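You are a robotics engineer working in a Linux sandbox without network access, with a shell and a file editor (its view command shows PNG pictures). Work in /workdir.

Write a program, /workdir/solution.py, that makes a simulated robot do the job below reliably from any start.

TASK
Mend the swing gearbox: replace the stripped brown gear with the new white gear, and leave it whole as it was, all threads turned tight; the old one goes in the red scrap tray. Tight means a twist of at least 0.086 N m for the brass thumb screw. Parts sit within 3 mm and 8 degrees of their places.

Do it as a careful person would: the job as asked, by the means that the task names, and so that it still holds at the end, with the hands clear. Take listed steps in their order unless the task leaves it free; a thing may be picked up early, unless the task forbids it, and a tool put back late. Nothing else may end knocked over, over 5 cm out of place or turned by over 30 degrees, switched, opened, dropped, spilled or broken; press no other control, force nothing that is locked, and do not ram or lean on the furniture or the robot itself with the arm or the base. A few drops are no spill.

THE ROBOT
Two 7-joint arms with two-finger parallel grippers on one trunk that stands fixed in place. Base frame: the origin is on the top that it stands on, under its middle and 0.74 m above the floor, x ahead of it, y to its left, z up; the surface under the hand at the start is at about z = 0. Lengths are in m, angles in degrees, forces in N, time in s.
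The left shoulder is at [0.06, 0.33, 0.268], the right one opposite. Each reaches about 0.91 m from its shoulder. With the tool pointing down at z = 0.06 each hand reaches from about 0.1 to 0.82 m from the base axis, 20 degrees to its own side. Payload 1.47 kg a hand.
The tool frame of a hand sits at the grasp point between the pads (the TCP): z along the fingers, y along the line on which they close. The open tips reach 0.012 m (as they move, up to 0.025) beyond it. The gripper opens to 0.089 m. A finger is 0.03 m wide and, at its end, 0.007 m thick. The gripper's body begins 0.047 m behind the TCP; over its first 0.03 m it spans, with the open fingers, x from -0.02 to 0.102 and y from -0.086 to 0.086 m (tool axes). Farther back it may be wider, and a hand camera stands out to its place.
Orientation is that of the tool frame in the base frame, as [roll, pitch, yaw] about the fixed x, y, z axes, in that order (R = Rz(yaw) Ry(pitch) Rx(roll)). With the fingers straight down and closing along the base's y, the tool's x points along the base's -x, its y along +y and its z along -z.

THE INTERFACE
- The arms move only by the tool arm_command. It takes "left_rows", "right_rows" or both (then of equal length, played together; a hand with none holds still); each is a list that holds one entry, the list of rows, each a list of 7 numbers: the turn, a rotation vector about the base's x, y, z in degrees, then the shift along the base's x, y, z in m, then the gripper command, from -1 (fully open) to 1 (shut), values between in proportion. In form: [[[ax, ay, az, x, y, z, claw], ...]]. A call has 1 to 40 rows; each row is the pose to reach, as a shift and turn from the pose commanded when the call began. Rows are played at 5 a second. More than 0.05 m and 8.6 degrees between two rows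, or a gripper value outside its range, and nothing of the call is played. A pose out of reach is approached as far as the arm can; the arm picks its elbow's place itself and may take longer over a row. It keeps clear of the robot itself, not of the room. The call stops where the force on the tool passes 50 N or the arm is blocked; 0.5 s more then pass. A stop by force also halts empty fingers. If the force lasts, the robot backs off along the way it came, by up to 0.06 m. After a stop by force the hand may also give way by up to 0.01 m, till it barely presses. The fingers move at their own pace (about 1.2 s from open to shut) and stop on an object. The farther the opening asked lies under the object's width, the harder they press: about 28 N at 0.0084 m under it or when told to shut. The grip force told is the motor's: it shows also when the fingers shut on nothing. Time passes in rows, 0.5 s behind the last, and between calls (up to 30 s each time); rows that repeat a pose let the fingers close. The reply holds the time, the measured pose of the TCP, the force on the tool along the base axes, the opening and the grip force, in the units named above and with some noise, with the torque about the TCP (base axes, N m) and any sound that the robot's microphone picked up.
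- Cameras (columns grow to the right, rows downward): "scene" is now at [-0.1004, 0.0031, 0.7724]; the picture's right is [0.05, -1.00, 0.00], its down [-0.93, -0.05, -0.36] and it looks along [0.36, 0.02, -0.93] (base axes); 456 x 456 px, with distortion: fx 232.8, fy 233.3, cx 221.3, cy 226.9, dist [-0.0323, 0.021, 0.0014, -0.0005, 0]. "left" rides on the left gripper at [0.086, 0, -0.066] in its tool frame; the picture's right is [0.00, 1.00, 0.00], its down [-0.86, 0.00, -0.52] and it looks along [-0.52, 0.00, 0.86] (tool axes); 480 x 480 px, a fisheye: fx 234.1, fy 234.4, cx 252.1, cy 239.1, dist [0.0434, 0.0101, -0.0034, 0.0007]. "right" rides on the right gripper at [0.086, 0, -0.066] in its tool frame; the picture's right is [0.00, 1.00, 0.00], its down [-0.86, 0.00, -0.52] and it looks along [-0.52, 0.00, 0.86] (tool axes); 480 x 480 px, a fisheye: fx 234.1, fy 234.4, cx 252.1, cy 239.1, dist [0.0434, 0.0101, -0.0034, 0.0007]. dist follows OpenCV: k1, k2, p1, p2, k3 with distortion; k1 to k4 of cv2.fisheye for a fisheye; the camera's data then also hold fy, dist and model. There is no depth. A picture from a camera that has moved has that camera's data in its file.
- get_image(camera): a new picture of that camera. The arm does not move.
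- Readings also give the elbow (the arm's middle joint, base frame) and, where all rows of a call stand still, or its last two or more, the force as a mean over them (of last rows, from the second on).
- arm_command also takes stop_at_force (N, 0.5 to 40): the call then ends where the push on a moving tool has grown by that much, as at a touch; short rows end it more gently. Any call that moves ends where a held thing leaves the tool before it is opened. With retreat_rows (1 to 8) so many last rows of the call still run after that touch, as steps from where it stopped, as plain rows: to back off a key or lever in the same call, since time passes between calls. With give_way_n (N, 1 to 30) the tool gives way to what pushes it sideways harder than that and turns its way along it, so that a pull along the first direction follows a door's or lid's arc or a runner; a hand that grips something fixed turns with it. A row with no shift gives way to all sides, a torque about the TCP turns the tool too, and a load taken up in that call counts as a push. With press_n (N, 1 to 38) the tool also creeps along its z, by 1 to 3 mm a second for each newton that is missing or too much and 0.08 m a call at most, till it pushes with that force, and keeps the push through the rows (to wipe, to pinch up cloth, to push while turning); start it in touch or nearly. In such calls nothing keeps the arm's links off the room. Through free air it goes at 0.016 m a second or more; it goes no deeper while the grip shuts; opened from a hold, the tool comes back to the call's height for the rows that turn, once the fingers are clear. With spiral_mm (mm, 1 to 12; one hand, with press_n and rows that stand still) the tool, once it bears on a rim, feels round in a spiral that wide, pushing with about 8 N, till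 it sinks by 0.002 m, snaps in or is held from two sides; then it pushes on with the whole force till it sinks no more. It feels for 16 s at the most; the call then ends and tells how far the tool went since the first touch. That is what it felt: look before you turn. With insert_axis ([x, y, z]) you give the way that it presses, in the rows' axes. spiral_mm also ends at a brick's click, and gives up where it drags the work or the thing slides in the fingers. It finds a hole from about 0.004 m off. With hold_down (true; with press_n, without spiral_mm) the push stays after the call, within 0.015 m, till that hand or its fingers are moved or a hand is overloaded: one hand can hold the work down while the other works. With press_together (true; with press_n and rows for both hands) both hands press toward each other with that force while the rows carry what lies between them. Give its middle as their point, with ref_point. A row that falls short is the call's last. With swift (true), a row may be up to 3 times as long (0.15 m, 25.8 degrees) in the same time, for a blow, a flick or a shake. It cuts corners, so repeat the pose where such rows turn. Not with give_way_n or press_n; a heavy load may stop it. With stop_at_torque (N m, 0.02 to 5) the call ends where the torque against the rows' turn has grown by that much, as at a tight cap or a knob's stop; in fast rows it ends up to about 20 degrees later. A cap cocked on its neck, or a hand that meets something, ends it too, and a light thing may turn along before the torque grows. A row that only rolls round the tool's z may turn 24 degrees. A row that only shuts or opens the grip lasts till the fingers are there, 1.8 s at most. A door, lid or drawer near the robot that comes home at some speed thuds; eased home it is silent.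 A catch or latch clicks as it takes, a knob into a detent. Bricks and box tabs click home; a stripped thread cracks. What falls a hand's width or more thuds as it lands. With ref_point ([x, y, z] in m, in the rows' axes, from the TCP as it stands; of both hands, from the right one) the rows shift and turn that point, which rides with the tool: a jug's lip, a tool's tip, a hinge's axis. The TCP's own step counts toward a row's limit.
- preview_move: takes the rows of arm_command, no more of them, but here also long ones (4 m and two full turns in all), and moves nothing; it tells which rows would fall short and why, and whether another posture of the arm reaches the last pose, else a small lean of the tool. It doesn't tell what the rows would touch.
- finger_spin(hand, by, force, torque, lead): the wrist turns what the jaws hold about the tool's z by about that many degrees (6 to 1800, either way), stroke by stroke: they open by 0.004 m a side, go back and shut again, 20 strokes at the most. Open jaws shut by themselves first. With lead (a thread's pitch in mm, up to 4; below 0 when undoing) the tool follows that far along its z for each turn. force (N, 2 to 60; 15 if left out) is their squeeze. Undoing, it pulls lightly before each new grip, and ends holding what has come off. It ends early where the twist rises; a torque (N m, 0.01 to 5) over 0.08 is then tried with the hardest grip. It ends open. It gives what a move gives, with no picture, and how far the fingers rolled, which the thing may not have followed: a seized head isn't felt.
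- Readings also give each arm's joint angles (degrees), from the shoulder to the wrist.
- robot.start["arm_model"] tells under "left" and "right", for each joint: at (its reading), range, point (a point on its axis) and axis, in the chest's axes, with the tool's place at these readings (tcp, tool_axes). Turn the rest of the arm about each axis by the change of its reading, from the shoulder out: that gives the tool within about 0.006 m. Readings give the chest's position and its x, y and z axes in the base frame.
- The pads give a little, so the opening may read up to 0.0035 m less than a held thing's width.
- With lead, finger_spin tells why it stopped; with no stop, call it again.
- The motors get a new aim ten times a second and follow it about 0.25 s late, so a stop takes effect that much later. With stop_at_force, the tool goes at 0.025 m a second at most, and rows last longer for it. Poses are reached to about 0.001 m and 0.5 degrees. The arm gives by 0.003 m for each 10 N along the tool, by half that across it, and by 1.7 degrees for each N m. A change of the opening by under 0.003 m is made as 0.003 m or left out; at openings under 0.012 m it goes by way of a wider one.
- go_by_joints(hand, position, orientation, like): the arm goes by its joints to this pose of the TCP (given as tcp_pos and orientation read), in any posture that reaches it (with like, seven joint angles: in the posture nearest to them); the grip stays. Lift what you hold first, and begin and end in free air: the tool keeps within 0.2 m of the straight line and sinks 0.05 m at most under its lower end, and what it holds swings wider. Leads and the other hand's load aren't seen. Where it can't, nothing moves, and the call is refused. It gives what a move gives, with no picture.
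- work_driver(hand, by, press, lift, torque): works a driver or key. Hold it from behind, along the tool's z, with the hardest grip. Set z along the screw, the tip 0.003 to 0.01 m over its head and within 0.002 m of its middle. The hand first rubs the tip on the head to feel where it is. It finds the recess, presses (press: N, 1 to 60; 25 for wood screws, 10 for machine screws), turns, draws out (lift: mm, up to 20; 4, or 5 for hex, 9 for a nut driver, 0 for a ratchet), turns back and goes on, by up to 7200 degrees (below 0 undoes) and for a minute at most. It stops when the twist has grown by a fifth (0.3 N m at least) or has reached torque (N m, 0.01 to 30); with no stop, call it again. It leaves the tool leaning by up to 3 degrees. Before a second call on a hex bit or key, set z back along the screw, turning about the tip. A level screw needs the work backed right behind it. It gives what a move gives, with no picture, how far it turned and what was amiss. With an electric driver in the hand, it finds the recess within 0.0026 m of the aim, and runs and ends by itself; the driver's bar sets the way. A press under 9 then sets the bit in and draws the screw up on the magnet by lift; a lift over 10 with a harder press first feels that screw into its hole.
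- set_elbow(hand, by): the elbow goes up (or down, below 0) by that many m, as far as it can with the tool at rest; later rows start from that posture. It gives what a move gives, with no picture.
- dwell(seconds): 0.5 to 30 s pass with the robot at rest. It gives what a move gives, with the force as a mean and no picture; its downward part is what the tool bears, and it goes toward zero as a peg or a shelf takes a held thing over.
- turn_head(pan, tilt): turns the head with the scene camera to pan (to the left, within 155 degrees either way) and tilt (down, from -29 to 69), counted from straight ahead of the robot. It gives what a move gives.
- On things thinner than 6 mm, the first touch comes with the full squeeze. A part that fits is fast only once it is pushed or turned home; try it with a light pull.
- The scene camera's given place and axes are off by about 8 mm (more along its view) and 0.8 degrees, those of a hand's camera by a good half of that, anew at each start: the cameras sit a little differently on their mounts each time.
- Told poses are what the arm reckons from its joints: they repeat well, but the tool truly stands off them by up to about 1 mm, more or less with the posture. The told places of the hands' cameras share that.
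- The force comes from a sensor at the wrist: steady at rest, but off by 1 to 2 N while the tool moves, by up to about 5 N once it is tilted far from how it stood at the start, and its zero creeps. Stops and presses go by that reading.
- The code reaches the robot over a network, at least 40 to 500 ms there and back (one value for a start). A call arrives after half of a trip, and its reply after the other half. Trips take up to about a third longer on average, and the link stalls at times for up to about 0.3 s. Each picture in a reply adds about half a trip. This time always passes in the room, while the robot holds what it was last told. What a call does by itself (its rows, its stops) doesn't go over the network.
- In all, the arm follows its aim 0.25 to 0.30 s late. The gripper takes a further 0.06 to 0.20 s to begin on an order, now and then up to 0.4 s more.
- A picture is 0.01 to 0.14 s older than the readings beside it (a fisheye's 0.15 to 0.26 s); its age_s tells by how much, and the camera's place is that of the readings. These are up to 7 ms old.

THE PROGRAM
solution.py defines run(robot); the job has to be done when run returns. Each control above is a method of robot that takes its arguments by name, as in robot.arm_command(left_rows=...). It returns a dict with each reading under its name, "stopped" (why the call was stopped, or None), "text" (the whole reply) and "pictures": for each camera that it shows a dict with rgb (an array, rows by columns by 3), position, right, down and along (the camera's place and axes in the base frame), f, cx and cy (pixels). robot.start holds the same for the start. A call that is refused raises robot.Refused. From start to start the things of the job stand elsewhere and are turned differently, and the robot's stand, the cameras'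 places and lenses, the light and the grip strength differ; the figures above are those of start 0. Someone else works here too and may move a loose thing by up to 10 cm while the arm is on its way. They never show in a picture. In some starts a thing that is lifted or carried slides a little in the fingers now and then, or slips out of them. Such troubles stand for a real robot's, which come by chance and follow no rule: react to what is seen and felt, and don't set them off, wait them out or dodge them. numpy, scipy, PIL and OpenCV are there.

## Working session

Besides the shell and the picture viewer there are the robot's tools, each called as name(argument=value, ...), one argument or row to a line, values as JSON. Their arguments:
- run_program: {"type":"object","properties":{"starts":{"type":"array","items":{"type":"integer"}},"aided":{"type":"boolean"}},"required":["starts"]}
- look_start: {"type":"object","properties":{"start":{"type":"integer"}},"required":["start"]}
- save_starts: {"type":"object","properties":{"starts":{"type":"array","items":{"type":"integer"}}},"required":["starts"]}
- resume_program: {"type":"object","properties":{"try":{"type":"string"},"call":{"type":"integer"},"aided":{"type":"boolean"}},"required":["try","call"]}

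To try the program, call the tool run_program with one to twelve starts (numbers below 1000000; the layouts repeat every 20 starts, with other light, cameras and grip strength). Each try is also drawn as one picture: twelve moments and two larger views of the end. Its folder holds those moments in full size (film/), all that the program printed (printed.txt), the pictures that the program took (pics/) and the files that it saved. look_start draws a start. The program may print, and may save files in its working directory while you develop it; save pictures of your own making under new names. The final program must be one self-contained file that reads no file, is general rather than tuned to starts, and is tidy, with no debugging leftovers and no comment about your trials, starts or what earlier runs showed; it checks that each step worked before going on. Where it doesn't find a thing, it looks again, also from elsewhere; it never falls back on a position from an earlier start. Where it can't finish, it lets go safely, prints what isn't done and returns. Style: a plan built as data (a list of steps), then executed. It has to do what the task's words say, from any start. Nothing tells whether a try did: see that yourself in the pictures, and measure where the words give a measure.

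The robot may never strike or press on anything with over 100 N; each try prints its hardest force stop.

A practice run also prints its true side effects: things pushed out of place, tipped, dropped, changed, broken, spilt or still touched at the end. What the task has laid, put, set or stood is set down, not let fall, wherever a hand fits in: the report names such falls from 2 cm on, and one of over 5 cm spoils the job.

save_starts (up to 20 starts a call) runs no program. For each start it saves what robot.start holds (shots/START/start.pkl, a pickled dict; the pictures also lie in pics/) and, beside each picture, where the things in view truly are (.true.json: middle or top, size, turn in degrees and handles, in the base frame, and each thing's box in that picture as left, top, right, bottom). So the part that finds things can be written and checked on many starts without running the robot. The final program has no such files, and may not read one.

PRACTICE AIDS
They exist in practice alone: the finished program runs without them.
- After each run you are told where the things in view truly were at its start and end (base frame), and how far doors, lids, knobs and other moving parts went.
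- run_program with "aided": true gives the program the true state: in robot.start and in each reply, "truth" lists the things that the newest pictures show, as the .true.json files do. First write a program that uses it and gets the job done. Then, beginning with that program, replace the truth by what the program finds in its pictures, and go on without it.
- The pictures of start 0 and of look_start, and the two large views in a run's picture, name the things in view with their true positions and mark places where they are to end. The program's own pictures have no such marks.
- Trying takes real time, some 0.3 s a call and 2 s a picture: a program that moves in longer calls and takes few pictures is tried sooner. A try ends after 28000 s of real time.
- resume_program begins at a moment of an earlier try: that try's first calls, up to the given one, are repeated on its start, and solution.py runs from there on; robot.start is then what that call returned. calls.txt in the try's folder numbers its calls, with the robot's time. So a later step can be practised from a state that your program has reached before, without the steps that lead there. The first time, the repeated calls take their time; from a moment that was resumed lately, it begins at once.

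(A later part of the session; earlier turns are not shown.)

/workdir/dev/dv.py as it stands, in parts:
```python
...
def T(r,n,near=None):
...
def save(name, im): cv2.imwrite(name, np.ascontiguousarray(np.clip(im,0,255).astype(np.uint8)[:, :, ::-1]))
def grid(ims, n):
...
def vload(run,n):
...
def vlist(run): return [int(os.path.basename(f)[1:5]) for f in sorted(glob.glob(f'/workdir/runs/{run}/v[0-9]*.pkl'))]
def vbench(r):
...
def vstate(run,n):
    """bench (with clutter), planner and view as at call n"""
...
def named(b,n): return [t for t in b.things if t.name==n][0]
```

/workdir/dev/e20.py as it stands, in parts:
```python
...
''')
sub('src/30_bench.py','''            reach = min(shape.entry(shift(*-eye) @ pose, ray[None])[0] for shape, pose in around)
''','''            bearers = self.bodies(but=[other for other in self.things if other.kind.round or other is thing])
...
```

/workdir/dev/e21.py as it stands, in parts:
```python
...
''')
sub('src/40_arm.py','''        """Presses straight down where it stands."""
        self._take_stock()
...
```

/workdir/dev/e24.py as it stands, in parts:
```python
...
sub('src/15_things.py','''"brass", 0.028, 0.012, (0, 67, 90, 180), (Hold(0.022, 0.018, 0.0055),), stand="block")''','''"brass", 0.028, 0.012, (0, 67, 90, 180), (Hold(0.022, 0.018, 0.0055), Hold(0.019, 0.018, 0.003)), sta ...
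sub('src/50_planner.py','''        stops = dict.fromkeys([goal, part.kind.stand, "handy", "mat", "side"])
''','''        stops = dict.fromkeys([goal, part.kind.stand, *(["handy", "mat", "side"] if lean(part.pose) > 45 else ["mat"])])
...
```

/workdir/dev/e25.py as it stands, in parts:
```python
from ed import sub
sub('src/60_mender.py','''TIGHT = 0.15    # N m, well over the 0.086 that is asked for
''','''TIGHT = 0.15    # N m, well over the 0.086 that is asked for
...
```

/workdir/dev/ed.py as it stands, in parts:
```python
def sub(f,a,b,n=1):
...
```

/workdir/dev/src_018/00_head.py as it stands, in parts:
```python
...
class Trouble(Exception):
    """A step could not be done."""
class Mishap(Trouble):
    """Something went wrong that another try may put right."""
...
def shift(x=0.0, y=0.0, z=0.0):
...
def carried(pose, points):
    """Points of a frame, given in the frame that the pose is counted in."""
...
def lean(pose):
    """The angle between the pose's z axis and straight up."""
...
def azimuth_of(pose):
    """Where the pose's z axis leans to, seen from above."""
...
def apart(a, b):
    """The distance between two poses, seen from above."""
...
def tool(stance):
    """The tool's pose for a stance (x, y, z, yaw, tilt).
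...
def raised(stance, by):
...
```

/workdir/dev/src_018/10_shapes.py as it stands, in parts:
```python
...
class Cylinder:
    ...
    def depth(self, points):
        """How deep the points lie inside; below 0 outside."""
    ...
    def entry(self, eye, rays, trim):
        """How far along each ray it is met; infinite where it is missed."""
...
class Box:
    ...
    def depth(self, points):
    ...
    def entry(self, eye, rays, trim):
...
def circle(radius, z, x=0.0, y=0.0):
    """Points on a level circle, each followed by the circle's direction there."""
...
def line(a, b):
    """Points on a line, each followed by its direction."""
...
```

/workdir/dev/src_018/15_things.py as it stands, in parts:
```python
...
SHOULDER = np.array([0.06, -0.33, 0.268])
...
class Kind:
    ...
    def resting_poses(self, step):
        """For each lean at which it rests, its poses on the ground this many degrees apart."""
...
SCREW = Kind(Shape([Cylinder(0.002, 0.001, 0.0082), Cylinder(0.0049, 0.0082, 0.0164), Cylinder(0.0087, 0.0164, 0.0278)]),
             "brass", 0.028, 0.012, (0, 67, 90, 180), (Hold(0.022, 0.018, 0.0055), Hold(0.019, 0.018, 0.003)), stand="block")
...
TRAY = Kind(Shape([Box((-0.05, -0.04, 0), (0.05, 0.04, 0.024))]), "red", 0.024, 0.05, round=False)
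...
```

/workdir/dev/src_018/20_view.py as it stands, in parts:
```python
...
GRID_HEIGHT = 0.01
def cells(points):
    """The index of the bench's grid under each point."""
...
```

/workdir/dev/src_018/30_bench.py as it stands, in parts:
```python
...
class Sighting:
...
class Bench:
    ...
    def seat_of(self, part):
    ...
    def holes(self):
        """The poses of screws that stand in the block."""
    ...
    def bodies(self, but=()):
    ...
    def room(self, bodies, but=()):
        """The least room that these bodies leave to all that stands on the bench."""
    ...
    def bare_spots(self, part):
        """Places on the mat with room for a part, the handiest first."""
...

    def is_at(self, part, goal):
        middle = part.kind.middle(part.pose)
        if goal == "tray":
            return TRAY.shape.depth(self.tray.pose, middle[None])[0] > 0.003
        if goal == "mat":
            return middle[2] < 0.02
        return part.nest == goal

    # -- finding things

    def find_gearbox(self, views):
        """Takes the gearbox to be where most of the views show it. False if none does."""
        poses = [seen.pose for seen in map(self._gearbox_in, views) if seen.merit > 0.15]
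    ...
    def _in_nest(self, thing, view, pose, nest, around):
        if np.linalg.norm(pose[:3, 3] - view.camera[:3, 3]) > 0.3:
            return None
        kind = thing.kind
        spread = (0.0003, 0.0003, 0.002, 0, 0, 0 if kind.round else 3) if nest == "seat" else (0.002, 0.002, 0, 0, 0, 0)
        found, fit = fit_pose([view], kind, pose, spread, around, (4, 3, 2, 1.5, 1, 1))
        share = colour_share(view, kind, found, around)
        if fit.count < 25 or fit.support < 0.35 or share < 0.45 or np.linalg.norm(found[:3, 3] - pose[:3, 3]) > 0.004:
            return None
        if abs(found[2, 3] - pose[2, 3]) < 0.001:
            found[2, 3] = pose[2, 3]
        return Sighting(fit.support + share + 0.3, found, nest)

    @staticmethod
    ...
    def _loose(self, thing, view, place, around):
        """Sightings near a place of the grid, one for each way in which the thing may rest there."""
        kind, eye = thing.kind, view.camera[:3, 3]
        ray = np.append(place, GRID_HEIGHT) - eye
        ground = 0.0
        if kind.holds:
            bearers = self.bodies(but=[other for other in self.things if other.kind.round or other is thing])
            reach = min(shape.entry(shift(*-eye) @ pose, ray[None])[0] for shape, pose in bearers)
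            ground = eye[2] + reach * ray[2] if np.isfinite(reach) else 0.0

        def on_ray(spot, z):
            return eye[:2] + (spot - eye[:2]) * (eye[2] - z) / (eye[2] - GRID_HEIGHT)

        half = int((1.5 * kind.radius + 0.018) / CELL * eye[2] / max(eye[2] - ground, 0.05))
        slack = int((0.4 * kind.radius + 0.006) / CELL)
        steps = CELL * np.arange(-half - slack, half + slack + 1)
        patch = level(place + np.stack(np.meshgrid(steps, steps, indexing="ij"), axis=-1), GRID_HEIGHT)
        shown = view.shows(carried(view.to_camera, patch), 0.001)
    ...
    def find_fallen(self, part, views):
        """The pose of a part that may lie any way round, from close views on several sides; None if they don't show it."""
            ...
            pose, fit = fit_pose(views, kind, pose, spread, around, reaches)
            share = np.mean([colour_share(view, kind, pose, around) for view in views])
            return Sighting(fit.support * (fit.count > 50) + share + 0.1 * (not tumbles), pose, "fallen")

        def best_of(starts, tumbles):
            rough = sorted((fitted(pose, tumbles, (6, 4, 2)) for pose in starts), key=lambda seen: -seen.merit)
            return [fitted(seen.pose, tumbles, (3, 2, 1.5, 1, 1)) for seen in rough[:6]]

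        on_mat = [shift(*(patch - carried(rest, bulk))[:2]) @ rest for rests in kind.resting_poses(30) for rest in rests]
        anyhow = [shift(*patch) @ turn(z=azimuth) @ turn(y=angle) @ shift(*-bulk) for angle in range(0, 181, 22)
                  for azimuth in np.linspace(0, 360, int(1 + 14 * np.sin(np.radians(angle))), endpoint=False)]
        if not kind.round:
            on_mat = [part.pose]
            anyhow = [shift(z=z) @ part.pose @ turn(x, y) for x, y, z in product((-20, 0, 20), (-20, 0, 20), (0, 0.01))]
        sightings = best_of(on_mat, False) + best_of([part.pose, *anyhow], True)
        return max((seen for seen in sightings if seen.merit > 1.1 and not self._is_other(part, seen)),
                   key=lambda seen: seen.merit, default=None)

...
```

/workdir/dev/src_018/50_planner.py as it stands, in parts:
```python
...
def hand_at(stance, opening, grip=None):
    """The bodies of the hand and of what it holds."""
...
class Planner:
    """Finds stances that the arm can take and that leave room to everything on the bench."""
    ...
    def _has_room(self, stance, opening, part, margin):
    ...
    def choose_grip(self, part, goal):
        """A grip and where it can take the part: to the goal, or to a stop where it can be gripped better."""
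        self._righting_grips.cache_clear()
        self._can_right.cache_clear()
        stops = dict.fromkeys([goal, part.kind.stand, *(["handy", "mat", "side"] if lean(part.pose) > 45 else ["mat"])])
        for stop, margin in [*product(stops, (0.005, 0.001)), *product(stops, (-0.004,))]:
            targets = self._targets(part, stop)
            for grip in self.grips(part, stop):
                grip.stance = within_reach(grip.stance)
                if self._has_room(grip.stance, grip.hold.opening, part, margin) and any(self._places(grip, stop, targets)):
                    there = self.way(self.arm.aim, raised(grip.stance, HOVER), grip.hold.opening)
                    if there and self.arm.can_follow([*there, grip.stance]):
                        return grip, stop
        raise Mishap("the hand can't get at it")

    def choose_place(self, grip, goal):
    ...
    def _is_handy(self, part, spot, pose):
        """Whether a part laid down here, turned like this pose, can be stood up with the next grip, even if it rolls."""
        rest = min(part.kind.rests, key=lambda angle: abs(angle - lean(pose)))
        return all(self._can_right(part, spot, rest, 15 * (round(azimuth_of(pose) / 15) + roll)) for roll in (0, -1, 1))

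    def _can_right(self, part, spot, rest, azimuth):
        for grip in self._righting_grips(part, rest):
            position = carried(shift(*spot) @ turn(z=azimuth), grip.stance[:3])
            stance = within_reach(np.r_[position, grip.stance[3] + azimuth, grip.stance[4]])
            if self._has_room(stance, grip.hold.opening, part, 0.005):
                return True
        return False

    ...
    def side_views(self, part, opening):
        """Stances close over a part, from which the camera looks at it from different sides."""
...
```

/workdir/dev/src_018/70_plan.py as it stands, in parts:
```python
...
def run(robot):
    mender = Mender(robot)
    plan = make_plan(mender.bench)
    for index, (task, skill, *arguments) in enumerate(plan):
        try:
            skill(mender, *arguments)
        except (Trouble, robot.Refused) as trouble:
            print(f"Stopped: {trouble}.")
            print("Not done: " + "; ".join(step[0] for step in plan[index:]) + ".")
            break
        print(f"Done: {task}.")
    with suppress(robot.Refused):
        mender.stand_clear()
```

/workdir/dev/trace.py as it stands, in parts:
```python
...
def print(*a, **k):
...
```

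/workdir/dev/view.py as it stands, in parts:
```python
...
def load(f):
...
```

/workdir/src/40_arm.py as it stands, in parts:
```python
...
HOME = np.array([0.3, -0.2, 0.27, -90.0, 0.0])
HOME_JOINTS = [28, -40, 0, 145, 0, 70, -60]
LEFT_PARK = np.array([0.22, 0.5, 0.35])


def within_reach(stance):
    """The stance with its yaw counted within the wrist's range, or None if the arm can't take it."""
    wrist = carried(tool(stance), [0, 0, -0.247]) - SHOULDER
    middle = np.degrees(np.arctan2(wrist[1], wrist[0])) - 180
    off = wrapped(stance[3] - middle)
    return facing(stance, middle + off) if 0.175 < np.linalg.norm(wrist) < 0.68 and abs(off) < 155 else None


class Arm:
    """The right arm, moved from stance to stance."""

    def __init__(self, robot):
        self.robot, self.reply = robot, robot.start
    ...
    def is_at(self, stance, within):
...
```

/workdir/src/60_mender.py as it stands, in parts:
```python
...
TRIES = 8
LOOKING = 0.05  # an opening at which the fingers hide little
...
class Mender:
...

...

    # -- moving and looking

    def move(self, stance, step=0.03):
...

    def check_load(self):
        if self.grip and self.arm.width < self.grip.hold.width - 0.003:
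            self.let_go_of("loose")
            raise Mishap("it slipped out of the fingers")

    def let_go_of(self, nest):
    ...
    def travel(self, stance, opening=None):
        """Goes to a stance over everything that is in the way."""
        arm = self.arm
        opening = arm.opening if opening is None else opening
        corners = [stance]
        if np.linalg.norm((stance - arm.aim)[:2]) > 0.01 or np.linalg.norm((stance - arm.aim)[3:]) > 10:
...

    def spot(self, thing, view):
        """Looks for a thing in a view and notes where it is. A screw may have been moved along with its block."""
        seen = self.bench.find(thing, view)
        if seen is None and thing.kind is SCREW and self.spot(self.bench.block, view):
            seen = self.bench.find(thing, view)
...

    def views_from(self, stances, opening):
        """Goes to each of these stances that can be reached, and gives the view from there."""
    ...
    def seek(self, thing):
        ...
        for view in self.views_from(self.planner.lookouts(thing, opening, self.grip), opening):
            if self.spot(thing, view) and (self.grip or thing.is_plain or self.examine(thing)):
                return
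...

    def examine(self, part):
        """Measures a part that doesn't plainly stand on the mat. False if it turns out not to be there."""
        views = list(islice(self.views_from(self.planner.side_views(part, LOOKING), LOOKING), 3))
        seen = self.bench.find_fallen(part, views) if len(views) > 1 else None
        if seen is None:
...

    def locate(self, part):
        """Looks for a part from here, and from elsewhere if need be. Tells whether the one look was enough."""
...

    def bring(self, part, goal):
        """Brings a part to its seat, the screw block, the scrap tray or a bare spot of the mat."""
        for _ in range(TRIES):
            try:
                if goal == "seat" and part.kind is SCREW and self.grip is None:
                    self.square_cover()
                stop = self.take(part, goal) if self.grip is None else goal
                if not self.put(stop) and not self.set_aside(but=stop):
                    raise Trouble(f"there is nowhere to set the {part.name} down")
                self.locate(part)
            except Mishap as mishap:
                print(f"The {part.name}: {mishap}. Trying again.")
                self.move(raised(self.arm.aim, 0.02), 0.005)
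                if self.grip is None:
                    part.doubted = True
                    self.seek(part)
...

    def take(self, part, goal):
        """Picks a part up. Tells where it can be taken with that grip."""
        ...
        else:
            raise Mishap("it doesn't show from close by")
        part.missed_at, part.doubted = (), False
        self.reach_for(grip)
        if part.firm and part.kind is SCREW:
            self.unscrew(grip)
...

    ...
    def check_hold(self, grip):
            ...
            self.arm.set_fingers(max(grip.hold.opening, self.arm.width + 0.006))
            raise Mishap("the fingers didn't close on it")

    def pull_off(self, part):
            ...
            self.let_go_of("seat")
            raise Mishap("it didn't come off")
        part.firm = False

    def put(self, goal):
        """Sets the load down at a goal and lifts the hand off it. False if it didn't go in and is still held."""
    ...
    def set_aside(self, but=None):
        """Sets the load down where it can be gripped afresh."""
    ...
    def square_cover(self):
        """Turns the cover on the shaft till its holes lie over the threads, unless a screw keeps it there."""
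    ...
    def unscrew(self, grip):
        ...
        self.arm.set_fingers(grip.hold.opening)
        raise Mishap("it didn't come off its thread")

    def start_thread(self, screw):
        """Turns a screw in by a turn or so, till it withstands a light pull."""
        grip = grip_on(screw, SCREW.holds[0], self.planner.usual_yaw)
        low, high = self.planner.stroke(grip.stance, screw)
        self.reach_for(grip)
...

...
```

```bash
cd /workdir/dev; cat > r1.py <<'E'
from dv import *
import re
out=pickle.load(open('/workdir/runs/019_start0/reach.pkl','rb'))
ims=[np.full((560,700,3),255,np.uint8) for _ in range(4)]
def px(p): return (int(420-p[1]*650),int(430-p[0]*650))
for st,n,t in out:
    ok='every row is in reach' in t
    w=carried(tool(st),[0,0,-0.247]); k={-58:0,-45:0,-25:1,0:1,32:2}[int(st[4])]
    c=(0,160,0) if ok else (255,0,0) if "robot's body" in t else (0,0,255) if 'other arm' in t else (255,150,0)
    cv2.circle(ims[k],px(w),3,c,-1)
    if not ok: cv2.line(ims[k],px(w),px(st),c,1)
    r=w-SHOULDER; mid=np.degrees(np.arctan2(r[1],r[0]))-180
    cv2.circle(ims[3],(int(350+2*(st[3]-mid)),int(560-750*np.linalg.norm(r))),3,c,-1)
for im in ims[:3]:
    for p in ([0,0],[.06,-.33],[.06,.33]): cv2.circle(im,px(p),8,(0,0,0),2)
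    for x in (0.1,0.2,0.3,0.4): cv2.line(im,px([x,.6]),px([x,-.4]),(200,200,200),1)
save('/workdir/v/reach.png',grid(ims,2))
E
python3 r1.py
```

```text
(no output)
```

View /workdir/v/reach.png

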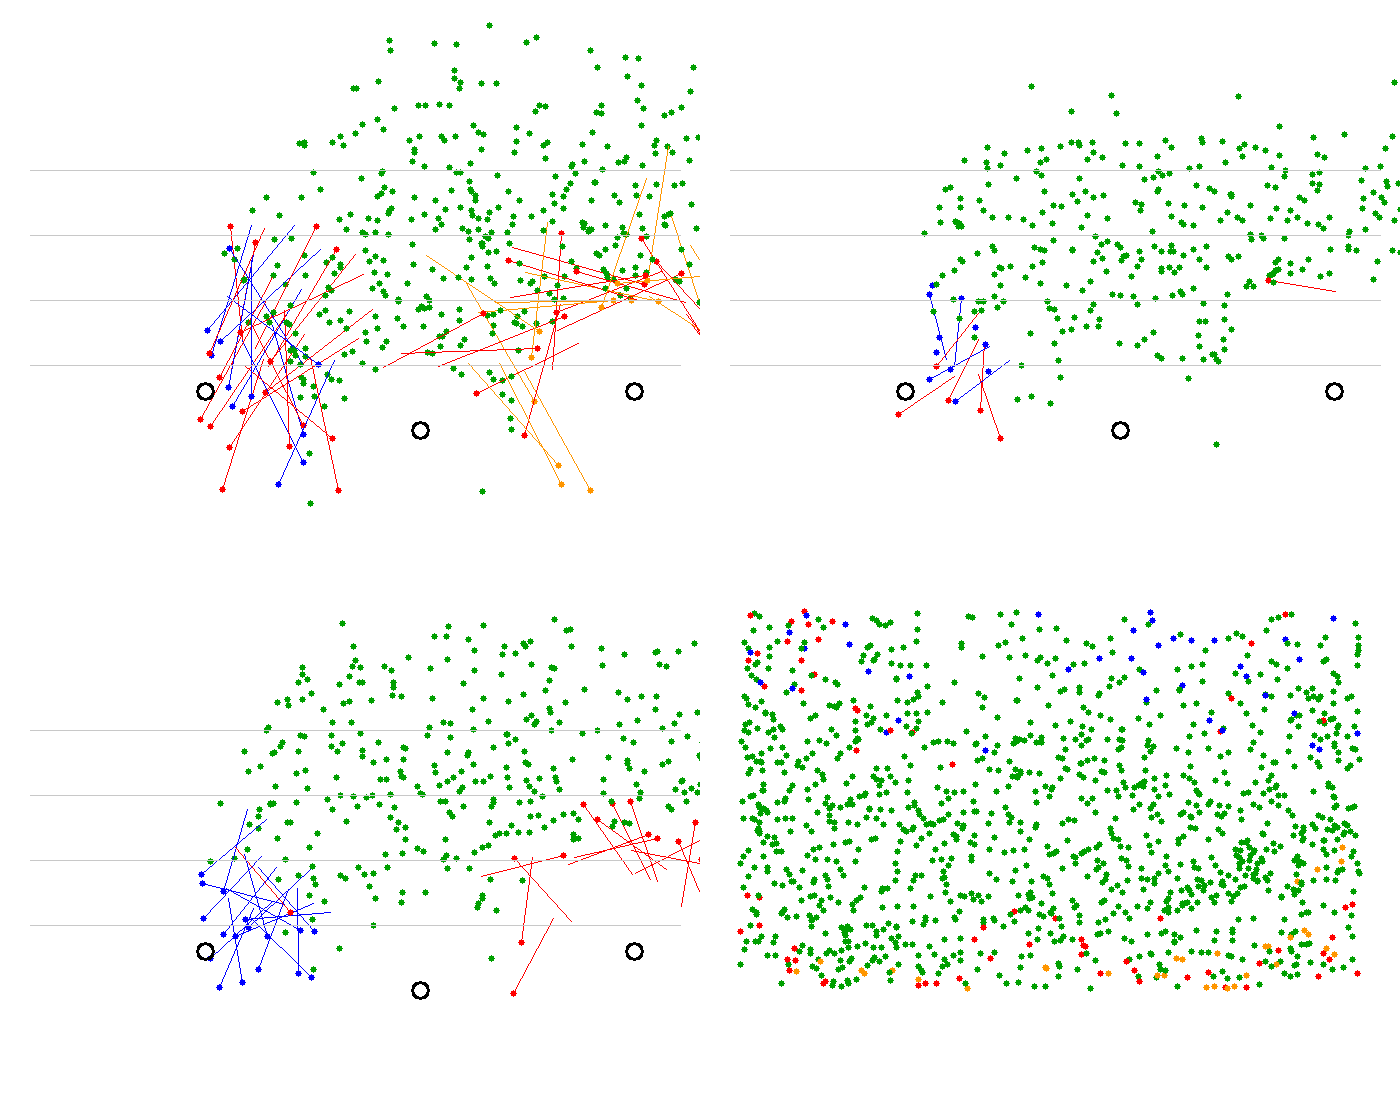

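```bash
cd /workdir/dev; cat > r2.py <<'E'
from dv import *
out=pickle.load(open('/workdir/runs/019_start0/reach.pkl','rb'))
ok=np.array(['every row is in reach' in o[2] for o in out]); st=np.array([o[0] for o in out])
w=np.array([carried(tool(s),[0,0,-0.247]) for s in st]); t=np.abs(st[:,4])
dr=np.linalg.norm(w-SHOULDER,axis=1); dl=np.linalg.norm(w-SHOULDER*(1,-1,1),axis=1)
for a,b,c,d in product((0.001,0.0013,0.0016),(0.17,0.2),(0.0015,0.002),(0.002,0.003)):
    m=(dr>0.175+a*t)&(dl>b+c*t)&(w[:,0]>d*t)
    print(a,b,c,d,'wrongly yes',(m&~ok).sum(),'wrongly no',(~m&ok).sum(),'of',ok.sum())
m=(dr>0.175+.0013*t)&(dl>.2+.0015*t)&(w[:,0]>.003*t)
for i in np.nonzero(m&~ok)[0]: print(st[i].round(2),w[i].round(2),round(dr[i],2),round(dl[i],2),out[i][2][28:130])
E
python3 r2.py
```

```text
0.001 0.17 0.0015 0.002 wrongly yes 20 wrongly no 137 of 1163
0.001 0.17 0.0015 0.003 wrongly yes 19 wrongly no 160 of 1163
0.001 0.17 0.002 0.002 wrongly yes 19 wrongly no 152 of 1163
0.001 0.17 0.002 0.003 wrongly yes 18 wrongly no 170 of 1163
0.001 0.2 0.0015 0.002 wrongly yes 18 wrongly no 166 of 1163
0.001 0.2 0.0015 0.003 wrongly yes 17 wrongly no 184 of 1163
0.001 0.2 0.002 0.002 wrongly yes 17 wrongly no 186 of 1163
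0.001 0.2 0.002 0.003 wrongly yes 16 wrongly no 202 of 1163
0.0013 0.17 0.0015 0.002 wrongly yes 18 wrongly no 155 of 1163
0.0013 0.17 0.0015 0.003 wrongly yes 17 wrongly no 176 of 1163
0.0013 0.17 0.002 0.002 wrongly yes 17 wrongly no 170 of 1163
0.0013 0.17 0.002 0.003 wrongly yes 16 wrongly no 186 of 1163
0.0013 0.2 0.0015 0.002 wrongly yes 16 wrongly no 184 of 1163
0.0013 0.2 0.0015 0.003 wrongly yes 15 wrongly no 200 of 1163
0.0013 0.2 0.002 0.002 wrongly yes 15 wrongly no 204 of 1163
0.0013 0.2 0.002 0.003 wrongly yes 14 wrongly no 218 of 1163
0.0016 0.17 0.0015 0.002 wrongly yes 16 wrongly no 173 of 1163
0.0016 0.17 0.0015 0.003 wrongly yes 15 wrongly no 193 of 1163
0.0016 0.17 0.002 0.002 wrongly yes 15 wrongly no 188 of 1163
0.0016 0.17 0.002 0.003 wrongly yes 14 wrongly no 203 of 1163
0.0016 0.2 0.0015 0.002 wrongly yes 14 wrongly no 202 of 1163
0.0016 0.2 0.0015 0.003 wrongly yes 13 wrongly no 217 of 1163
0.0016 0.2 0.002 0.002 wrongly yes 13 wrongly no 222 of 1163
0.0016 0.2 0.002 0.003 wrongly yes 12 wrongly no 235 of 1163
[ 1.7000e-01 -3.5000e-01  3.0000e-02 -1.5365e+02  3.2000e+01] [ 0.29 -0.3   0.24] 0.23 0.67  row 3 (row 3: the arm would meet the robot's body; short by 0.114 m and 0.0 degrees; no clear posture
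[ 1.8000e-01 -3.3000e-01  3.0000e-02 -1.4482e+02  3.2000e+01] [ 0.28 -0.25  0.24] 0.24 0.62  row 3 (row 3: the arm would meet the robot's body; short by 0.064 m and 0.0 degrees; another posture 
[ 9.0000e-02 -4.6000e-01  3.0000e-02 -2.4984e+02  3.2000e+01] [ 0.14 -0.59  0.24] 0.27 0.92  row 4, 5 (row 4: the arm would meet the robot's body; short by 0.15 m and 19.0 degrees; another postu
[ 1.0000e-01 -4.8000e-01  3.0000e-02 -3.5324e+02 -5.8000e+01] [ 0.3  -0.46  0.16] 0.3 0.83  row 5, 6 (row 5: the arm would meet the robot's body; short by 0.137 m and 67.0 degrees; another post
[ 9.00e-02 -2.00e-01  3.00e-02 -3.96e+00 -5.80e+01] [ 0.3  -0.22  0.16] 0.29 0.61  row 4 (row 4: the arm would meet the robot's body; short by 0.031 m and 0.0 degrees; no clear posture
[ 1.000e-01  2.300e-01  3.000e-02 -3.023e+01 -5.800e+01] [0.28 0.13 0.16] 0.52 0.32  row 4 (row 4: the arm would meet the robot's body; short by 0.13 m and 0.0 degrees; no clear posture 
[ 1.1000e-01 -2.3000e-01  3.0000e-02 -1.3779e+02  3.2000e+01] [ 0.2  -0.15  0.24] 0.23 0.5  row 3 (row 3: the arm would meet the robot's body; short by 0.064 m and 0.0 degrees; another posture 
[ 1.3000e-01 -4.0000e-01  3.0000e-02 -1.8942e+02  3.2000e+01] [ 0.26 -0.42  0.24] 0.22 0.78  row 3, 4 (row 3: the arm would meet the robot's body; short by 0.026 m and 3.0 degrees; no clear post
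[ 1.2000e-01 -4.5000e-01  3.0000e-02 -3.2769e+02 -5.8000e+01] [ 0.3  -0.34  0.16] 0.26 0.72  row 5, 6 (row 5: the arm would meet the robot's body; short by 0.109 m and 45.0 degrees; no clear pos
[ 1.7000e-01 -3.6000e-01  3.0000e-02 -1.6169e+02  3.2000e+01] [ 0.29 -0.32  0.24] 0.23 0.69  row 3 (row 3: the arm would meet the robot's body; short by 0.1 m and 0.0 degrees; no clear posture r
[ 1.300e-01  2.500e-01  3.000e-02 -2.663e+01 -5.800e+01] [0.31 0.16 0.16] 0.56 0.32  row 4 (row 4: the arm would meet the robot's body; short by 0.066 m and 0.0 degrees; no clear posture
[ 1.1000e-01 -5.1000e-01  3.0000e-02 -2.9829e+02  0.0000e+00] [ 0.11 -0.51  0.28] 0.19 0.84  row 5, 6 (row 5: the arm would meet the robot's body; short by 0.163 m and 0.0 degrees; another postu
[ 2.000e-01 -3.400e-01  3.000e-02 -2.871e+02 -5.800e+01] [ 0.26 -0.14  0.16] 0.3 0.52  row 5 (row 5: the arm would meet the robot's body; short by 0.066 m and 0.0 degrees; no clear posture
[ 9.0000e-02 -5.2000e-01  3.0000e-02 -1.0838e+02  0.0000e+00] [ 0.09 -0.52  0.28] 0.2 0.85  row 2, 3, 4 (row 2: the arm would meet the robot's body; short by 0.021 m and 0.0 degrees; another po
[ 1.000e-01  6.000e-02  3.000e-02 -6.159e+01 -4.500e+01] [ 0.18 -0.1   0.2 ] 0.27 0.45  row 4 (row 4: the arm would meet the robot's body; short by 0.026 m and 0.0 degrees; no clear posture
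```

```bash
cd /workdir/dev; cat u9.py; nproc
```

```text
from dv import *
import time,sys
from multiprocessing import Pool
def job(a):
    run,name,goal,rest,seed=a
    rng=np.random.default_rng(seed)
    ns=vlist(run); b,p,v,r=vstate(run,ns[14]); g=named(b,name)
    if name=='white gear' or goal=='seat':
        b.old_gear.pose=b.tray.pose@shift(z=0.004); b.old_gear.nest='loose'
        for sc,h in zip(b.screws,b.holes()): sc.pose,sc.nest=h,'block'
        for q in (b.knob,b.cover): q.pose,q.nest=shift(*b.bare_spots(q)[0]),'loose'
    while True:
        pose=shift(*(b.gearbox[:2,3]+rng.uniform([-.2,-.3],[.15,.2])))@g.kind.resting(rest,rng.uniform(0,360))
        if b.room([(g.kind.shape,pose)],but=[g])>0.003 and b.clutter[cells(pose[:3,3])]==0: break
    g.pose,g.nest=pose,'fallen'; out=[]; t=time.process_time()
    for _ in range(5):
        p.arm.aim=HOME.copy()
        try: grip,stop=p.choose_grip(g,goal)
        except Trouble: out.append('NOGRIP'); break
        p.arm.aim=grip.stance; g.nest='hand'; place=p.choose_place(grip,stop)
        if place is None: out.append('NOPLACE:'+stop); break
        at=tool(place.stance)@grip.held; out.append(f'{stop}({grip.stance[4]:.0f}>{place.stance[4]:.0f})')
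        if stop==goal: out.append('OK'); break
        if stop=='block': g.pose,g.nest=at,'block'; continue
        L=0 if stop=='mat' else min(g.kind.rests,key=lambda x:abs(x-lean(at)))
        g.pose,g.nest=shift(*g.kind.middle(at)[:2])@g.kind.resting(L,azimuth_of(at)+rng.uniform(-12,12)),'fallen'
    return f"{run} {name} rest {rest} rel {((pose[:2,3]-b.gearbox[:2,3])*1000).round()} {' '.join(out)} {time.process_time()-t:.0f}s"
if __name__=='__main__':
    runs=['017_start5','017_start9','016_start6','016_start17','016_start12']
    jobs=[(run,n,goal,rest,i*100+j) for j,(n,goal,rests) in enumerate((('near screw','block',(180,)),('white gear','seat',(90,109,180)),('knob','mat',(90,180)))) for rest in rests for i,run in enumerate(runs)]
    with Pool(2) as P:
        for l in P.imap(job,jobs): print(l,flush=True)
2
```

```bash
cd /workdir/dev; python3 - <<'E'
from ed import sub
# bench
sub('src/30_bench.py','''    def is_at(self, part, goal):
        middle = part.kind.middle(part.pose)
        if goal == "tray":
            return TRAY.shape.depth(self.tray.pose, middle[None])[0] > 0.003
        if goal == "mat":
            return middle[2] < 0.02
        return part.nest == goal
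''','''    def is_at(self, part, goal):
        if goal in ("seat", "block") or part.nest == "hand":
            return part.nest == goal
        middle = part.kind.middle(part.pose)
        return middle[2] < 0.02 if goal == "mat" else TRAY.shape.depth(self.tray.pose, middle[None])[0] > 0.003

    def _ground(self, thing, start, ray):
        """The height at which a ray meets something that the thing could lie on."""
        bearers = self.bodies(but=[other for other in self.things if other.kind.round or other is thing])
        reach = min(shape.entry(shift(*-start) @ pose, ray[None])[0] for shape, pose in bearers)
        return start[2] + reach * ray[2] if thing.kind.holds and np.isfinite(reach) else 0.0
''')
sub('src/30_bench.py','''        ray = np.append(place, GRID_HEIGHT) - eye
        ground = 0.0
        if kind.holds:
            bearers = self.bodies(but=[other for other in self.things if other.kind.round or other is thing])
            reach = min(shape.entry(shift(*-eye) @ pose, ray[None])[0] for shape, pose in bearers)
            ground = eye[2] + reach * ray[2] if np.isfinite(reach) else 0.0
''','''        ground = self._ground(thing, eye, np.append(place, GRID_HEIGHT) - eye)
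''')
sub('src/30_bench.py','''        on_mat = [shift(*(patch - carried(rest, bulk))[:2]) @ rest for rests in kind.resting_poses(30) for rest in rests]
''','''        ground = self._ground(part, patch, np.array([0, 0, -1.0]))
        resting = [shift(*(patch - carried(rest, bulk))[:2], ground) @ rest for rests in kind.resting_poses(30) for rest in rests]
''')
sub('src/30_bench.py','''            on_mat = [part.pose]
''','''            resting = [part.pose]
''')
sub('src/30_bench.py','best_of(on_mat, False)','best_of(resting, False)')
sub('src/30_bench.py','''        return Sighting(fit.support + share + 0.3, found, nest)
''','''        return Sighting(fit.support + share + 0.3, found, "loose" if thing.doubted and fit.support + share < 1.45 else nest)
''')
# arm
sub('src/40_arm.py','''class Arm:
''','''def is_roomy(stance):
    """Whether the hand stands so well out from the robot's own body that the arm is sure of room for itself."""
    wrist = carried(tool(stance), [0, 0, -WRIST])
    return min(stance[0], wrist[0]) > 0.15 and np.linalg.norm(wrist - SHOULDER * [[1, 1, 1], [1, -1, 1]], axis=1).min() > 0.26


class Arm:
''')
sub('src/40_arm.py','[0, 0, -0.247]','[0, 0, -WRIST]')
sub('src/40_arm.py','''LEFT_PARK = np.array([0.22, 0.5, 0.35])
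''','''LEFT_PARK = np.array([0.22, 0.5, 0.35])
WRIST = 0.247  # behind the TCP
''')
# planner
sub('src/50_planner.py','''        rest = min(part.kind.rests, key=lambda angle: abs(angle - lean(pose)))
        return all(self._can_right(part, spot, rest, 15 * (round(azimuth_of(pose) / 15) + roll)) for roll in (0, -1, 1))
''','''        rests = [angle for angle in part.kind.rests if abs(angle - lean(pose)) < 31]
        return all(self._can_right(part, spot, rest, 15 * (round(azimuth_of(pose) / 15) + roll))
                   for roll in (0, -1, 1) for rest in rests)
''')
sub('src/50_planner.py','''            if self._has_room(stance, grip.hold.opening, part, 0.005):
                return True
''','''            if self._has_room(stance, grip.hold.opening, part, 0.005) and is_roomy(stance):
                return True
''')
# mender
sub('src/60_mender.py','''        if seen is None and thing.kind is SCREW and self.spot(self.bench.block, view):''','''        if seen is None and thing.nest == "block" and self.spot(self.bench.block, view):''')
sub('src/60_mender.py','''self.examine(thing)):''','''self.examine(thing, view)):''')
sub('src/60_mender.py','''    def examine(self, part):
        """Measures a part that doesn't plainly stand on the mat. False if it turns out not to be there."""
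        views = list(islice(self.views_from(self.planner.side_views(part, LOOKING), LOOKING), 3))
''','''    def examine(self, part, first_view):
        """Measures a part that doesn't plainly stand on the mat. False if it turns out not to be there."""
        views = [*islice(self.views_from(self.planner.side_views(part, LOOKING), LOOKING), 3), first_view][:3]
''')
s=open('/workdir/src/60_mender.py').read()
a=s.index('    def bring('); b=s.index('    def take(')
s=s[:a]+'''    def bring(self, part, goal):
        """Brings a part to its seat, the screw block, the scrap tray or a bare spot of the mat, by other stops if need be."""
        for _ in range(TRIES):
            if self.bench.is_at(part, goal):
                return
            if goal == "seat" and part.kind is SCREW and self.grip is None:
                self.square_cover()
            stop = self.take(part, goal) if self.grip is None else goal
            if not self.put(stop) and not self.set_aside(but=stop):
                raise Trouble(f"there is nowhere to set the {part.name} down")
            self.locate(part)
        if not self.bench.is_at(part, goal):
            raise Trouble(f"the {part.name} didn't get there in {TRIES} tries")

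'''+s[b:]
s=s.replace('''    # -- moving and looking
''','''    def carry_out(self, skill, *arguments):
        """Does one step. After a mishap the hand backs off, looks afresh for the part at issue and tries again."""
        for tried in range(TRIES):
            try:
                if tried:
                    self.back_off(*arguments[:1])
                return skill(self, *arguments)
            except Mishap as mishap:
                print(f"Mishap: {mishap}.")
        raise Trouble(f"it went wrong {TRIES} times")

    def back_off(self, part=None):
        self.move(raised(self.arm.aim, 0.02), 0.005)
        if part and self.grip is None:
            part.doubted = True
            self.seek(part)

    # -- moving and looking
''')
s=s.replace('''        part.missed_at, part.doubted = (), False
''','''        part.missed_at, part.doubted = (), False
        part.firm = part.firm and apart(part.pose, self.bench.seat_of(part)) < 0.005
''')
s=s.replace('''till it withstands a light pull."""
''','''till it withstands a light pull."""
        self.bring(screw, "seat")
''')
s=s.replace('''        arm = self.arm
        top = np.r_''','''        arm = self.arm
        self.bring(knob, "seat")
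        top = np.r_''')
s=s.replace('''raise Mishap("it slipped out of the fingers")''','''raise Mishap(f"the {part.name} slipped out of the fingers")''')
s=s.replace('''        if self.grip and self.arm.width < self.grip.hold.width - 0.003:
            self.let_go_of("loose")
''','''        if self.grip and self.arm.width < self.grip.hold.width - 0.003:
            part = self.grip.part
            self.let_go_of("loose")
''')
s=s.replace('''Mishap("it doesn't show from close by")''','''Mishap(f"the {part.name} doesn't show from close by")''')
s=s.replace('''Mishap("the fingers didn't close on it")''','''Mishap(f"the fingers didn't close on the {grip.part.name}")''')
s=s.replace('''Mishap("it didn't come off")''','''Mishap(f"the {part.name} didn't come off")''')
s=s.replace('''Mishap("it didn't come off its thread")''','''Mishap(f"the {screw.name} didn't come off its thread")''')
open('/workdir/src/60_mender.py','w').write(s)
sub('src/50_planner.py','''Mishap("the hand can't get at it")''','''Mishap(f"the hand can't get at the {part.name}")''')
sub('src/70_plan.py','skill(mender, *arguments)','mender.carry_out(skill, *arguments)')
E
cat > u10.py <<'E'
from dv import *
import time
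for run,n,name in (('018_start24',170,'far screw'),('018_start24',194,'far screw'),('018_start28',172,'far screw'),('018_start27',119,'near screw'),('017_start15',None,'near screw'),('017_start9',None,'near screw')):
    if n is None:
        L=open(f'/workdir/runs/{run}/trace.txt').read().split('\n'); i=[k for k,l in enumerate(L) if 'find_fallen' in l][0]; n=int(L[i-1].split('[')[1].split(']')[0])
    ns=[k for k in vlist(run) if k<=n][-3:]
    r,_=vload(run,n); b=vbench(r); p=named(b,name); t=time.time()
    s=b.find_fallen(p,[vload(run,k)[1] for k in ns])
    tr=T(r,'brass thumb screw',p.kind.middle(s.pose))
    print(run,n,round(s.merit,2),(1000*(p.kind.middle(s.pose)-tr['centre'])).round(1),round(lean(s.pose)),tr['tilt'],round(time.time()-t,1))
E
python3 u10.py
```

```text
018_start24 170 1.68 [-0. -0. -0.] 180 180 3.8
018_start24 194 1.68 [ 0.4 -0.1 -0. ] 180 180 3.7
018_start28 172 1.63 [ 0.7 -1.  -0.9] 67 67 3.3
018_start27 119 1.66 [ 1.1  0.1 -0.3] 90 90 3.4
017_start15 350 1.7 [ 0.1 -0.5 -0.7] 25 28 3.9
017_start9 109 1.65 [0.3 0.5 0.9] 71 67 3.9
```

```bash
cd /workdir/dev; cat > u11.py <<'E'
from dv import *
import time,sys,copy
from multiprocessing import Pool
from functools import lru_cache
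@lru_cache(None)
def state(run): return vstate(run,vlist(run)[14])[0]
def job(a):
    run,zone,rest,seed=a
    rng=np.random.default_rng(seed)
    b=copy.deepcopy(state(run))
    class A:
        aim=HOME.copy()
        def can_follow(self,c): return True
    p=Planner(b,A()); g=b.screws[seed%2]; goal='block'
    b.knob.pose,b.knob.nest=shift(*b.bare_spots(b.knob)[0]),'loose'
    if seed%2: b.screws[0].pose,b.screws[0].nest=b.holes()[seed//2%2],'block'
    G=b.gearbox[:2,3]
    while True:
        if zone=='mat': xy=G+np.array([0.045,-0.235])*rng.uniform(0,1.1)+rng.normal(0,0.05,2); z=0
        if zone=='stand': xy=G+rng.uniform([-.04,-.04],[.075,.06]); z=0.022
        if zone=='block': xy=carried(b.block.pose,[*rng.uniform([-.035,-.015],[.035,.015]),0])[:2]; z=0.018
        pose=shift(*xy,z)@g.kind.resting(rest,rng.uniform(0,360))
        if b.room([(g.kind.shape,shift(z=0.0012)@pose)],but=[g])>0.001 and b.clutter[cells(pose[:3,3])]==0: break
    g.pose,g.nest,g.firm=pose,'fallen',False; out=[]; t=time.process_time()
    for _ in range(6):
        p.arm.aim=HOME.copy()
        try: grip,stop=p.choose_grip(g,goal)
        except Trouble: out.append('NOGRIP'); break
        p.arm.aim=grip.stance; g.nest='hand'; place=p.choose_place(grip,stop)
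        if place is None: out.append('NOPLACE:'+stop); break
        at=tool(place.stance)@grip.held; out.append(f'{stop}({grip.stance[4]:.0f}>{place.stance[4]:.0f}{"" if b.room(hand_at(grip.stance,grip.hold.opening),but=[g])>0 else " tight"})')
        if stop==goal: out.append('OK'); break
        L=0 if stop=='mat' else min(g.kind.rests,key=lambda x:abs(x-lean(at)))
        if L==67 and rng.random()<0.8: L=90
        g.pose,g.nest=shift(*g.kind.middle(at)[:2])@g.kind.resting(L,azimuth_of(at)+rng.uniform(-8,8)),'fallen'
    return f"{run} {zone} rest {rest} G {(G*1000).round()} rel {((g.kind.middle(pose)[:2]-G)*1000).round()} az {azimuth_of(pose):.0f} {' '.join(out)} {time.process_time()-t:.0f}s"
if __name__=='__main__':
    runs=['017_start5','017_start9','016_start6','016_start17','016_start12','018_start27','018_start37','018_start21']
    jobs=[(runs[i%8],zone,rest,i+1000*j) for j,(zone,rest,n) in enumerate(eval(sys.argv[1])) for i in range(n)]
    with Pool(2) as P:
        for l in P.imap(job,jobs): print(l,flush=True)
E
timeout 560 python3 u11.py "[('mat',67,16),('mat',90,16),('stand',67,12),('block',67,6),('block',180,4)]"
```

```text
017_start5 mat rest 67 G [322. -20.] rel [  25. -133.] az 6 mat(15>-52) block(0>0) OK 16s
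017_start9 mat rest 67 G [ 323. -119.] rel [  66. -116.] az -18 mat(15>-52) block(0>0) OK 12s
016_start6 mat rest 67 G [273. -70.] rel [-13. -88.] az 33 side(-15>-15 tight) side(0>23) side(0>23) side(0>23) side(0>23) side(0>23) 58s
016_start17 mat rest 67 G [ 323. -220.] rel [-124.   -1.] az -150 side(0>0) side(0>23) side(0>23) side(0>23) side(0>23) mat(32>-58) 66s
016_start12 mat rest 67 G [324. -21.] rel [  38. -161.] az 29 side(0>0) mat(32>-58) block(0>0) OK 16s
018_start27 mat rest 67 G [274. -70.] rel [ -26. -221.] az 103 block(-45>22) OK 1s
018_start37 mat rest 67 G [ 323. -219.] rel [ 115. -267.] az 135 block(-45>22) OK 1s
018_start21 mat rest 67 G [323. -19.] rel [  46. -175.] az 81 block(-45>22) OK 1s
017_start5 mat rest 67 G [322. -20.] rel [ -51. -153.] az -76 block(-45>22) OK 1s
017_start9 mat rest 67 G [ 323. -119.] rel [  55. -308.] az -80 block(-45>22) OK 1s
016_start6 mat rest 67 G [273. -70.] rel [  11. -286.] az 54 block(-45>22) OK 2s
016_start17 mat rest 67 G [ 323. -220.] rel [ -45. -167.] az -176 side(0>0) mat(-58>32) block(0>0) OK 21s
016_start12 mat rest 67 G [324. -21.] rel [ -43. -122.] az 41 side(0>0) mat(15>-52) block(0>0) OK 24s
018_start27 mat rest 67 G [274. -70.] rel [-111. -176.] az 94 mat(15>-52) block(0>0) OK 8s
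018_start37 mat rest 67 G [ 323. -219.] rel [  -8. -293.] az -50 mat(15>-52) block(0>0) OK 10s
018_start21 mat rest 67 G [323. -19.] rel [   2. -121.] az 124 side(-8>-8) side(0>23) mat(32>-58) block(0>0) OK 37s
017_start5 mat rest 90 G [322. -20.] rel [ -37. -127.] az -89 mat(32>-58) block(0>0) OK 14s
017_start9 mat rest 90 G [ 323. -119.] rel [  35. -139.] az 76 side(0>23) side(0>23) mat(32>-58) block(0>0) OK 37s
016_start6 mat rest 90 G [273. -70.] rel [-63. -32.] az 140 NOGRIP 5s
016_start17 mat rest 90 G [ 323. -220.] rel [ 112. -120.] az -145 mat(-58>32) block(0>0) OK 11s
016_start12 mat rest 90 G [324. -21.] rel [ 101. -160.] az -158 mat(-58>32) block(0>0) OK 5s
018_start27 mat rest 90 G [274. -70.] rel [  10. -242.] az 179 side(0>23) side(0>23) block(-45>22) OK 14s
018_start37 mat rest 90 G [ 323. -219.] rel [-83. -43.] az 86 side(-58>-58) side(0>23) side(0>23) mat(32>-58) block(0>0) OK 46s
018_start21 mat rest 90 G [323. -19.] rel [-60. -12.] az 71 NOGRIP 3s
017_start5 mat rest 90 G [322. -20.] rel [  97. -276.] az 8 mat(32>-58) block(0>0) OK 10s
017_start9 mat rest 90 G [ 323. -119.] rel [  99. -175.] az 179 mat(-58>32) block(0>0) OK 7s
016_start6 mat rest 90 G [273. -70.] rel [ -33. -197.] az -157 side(0>23) side(0>23) side(0>23) side(0>23) side(0>23) side(0>23) 60s
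016_start17 mat rest 90 G [ 323. -220.] rel [  35. -163.] az 30 mat(32>-58) block(0>0) OK 11s
016_start12 mat rest 90 G [324. -21.] rel [  4. -79.] az 175 NOGRIP 5s
018_start27 mat rest 90 G [274. -70.] rel [ -10. -230.] az 161 side(0>23) side(0>23) side(0>23) side(0>23) side(0>23) mat(15>-52) 51s
018_start37 mat rest 90 G [ 323. -219.] rel [ -24. -147.] az 167 side(0>23) side(0>23) mat(-58>32) block(0>0) OK 34s
018_start21 mat rest 90 G [323. -19.] rel [-25. -78.] az 33 side(-15>-38 tight) side(0>23) mat(32>-58) block(0>0) OK 34s
017_start5 stand rest 67 G [322. -20.] rel [71.  1.] az -167 side(-15>-15 tight) side(0>23) side(8>31) mat(32>-58) block(0>0) OK 45s
017_start9 stand rest 67 G [ 323. -119.] rel [71.  3.] az 121 side(-35>-35 tight) side(0>0) side(0>23) mat(15>-52) block(0>0) OK 53s
016_start6 stand rest 67 G [273. -70.] rel [ 64. -15.] az -85 block(-52>15 tight) OK 9s
016_start17 stand rest 67 G [ 323. -220.] rel [75. 58.] az 51 NOGRIP 6s
016_start12 stand rest 67 G [324. -21.] rel [ 56. -10.] az -46 block(15>-52 tight) OK 6s
018_start27 stand rest 67 G [274. -70.] rel [43.  8.] az -70 NOGRIP 11s
018_start37 stand rest 67 G [ 323. -219.] rel [60. 16.] az 109 NOGRIP 11s
018_start21 stand rest 67 G [323. -19.] rel [47.  8.] az 78 NOGRIP 10s
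017_start5 stand rest 67 G [322. -20.] rel [63. 29.] az -55 NOGRIP 11s
017_start9 stand rest 67 G [ 323. -119.] rel [ 52. -33.] az 93 NOGRIP 12s
016_start6 stand rest 67 G [273. -70.] rel [-29.  43.] az 136 NOGRIP 13s
016_start17 stand rest 67 G [ 323. -220.] rel [ 46. -15.] az -114 NOGRIP 13s
017_start5 block rest 67 G [322. -20.] rel [  51. -239.] az 152 block(15>-52) OK 1s
017_start9 block rest 67 G [ 323. -119.] rel [  35. -206.] az -74 block(15>-52) OK 1s
016_start6 block rest 67 G [273. -70.] rel [  44. -259.] az -137 block(15>-52) OK 1s
016_start17 block rest 67 G [ 323. -220.] rel [  55. -205.] az -153 block(15>-52) OK 1s
016_start12 block rest 67 G [324. -21.] rel [  60. -260.] az 168 mat(15>-52) block(0>0) OK 11s
018_start27 block rest 67 G [274. -70.] rel [  34. -219.] az -59 block(-45>22) OK 1s
017_start5 block rest 180 G [322. -20.] rel [  34. -238.] az 80 side(8>-52) side(0>23) side(8>31) block(-45>22) OK 44s
017_start9 block rest 180 G [ 323. -119.] rel [  31. -238.] az 54 side(8>-52) side(0>23) side(0>23) side(0>23) side(0>23) mat(15>-52) 81s
016_start6 block rest 180 G [273. -70.] rel [  36. -228.] az 39 side(8>-52) side(0>23) side(0>23) mat(15>-52) block(0>0) OK 57s
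```

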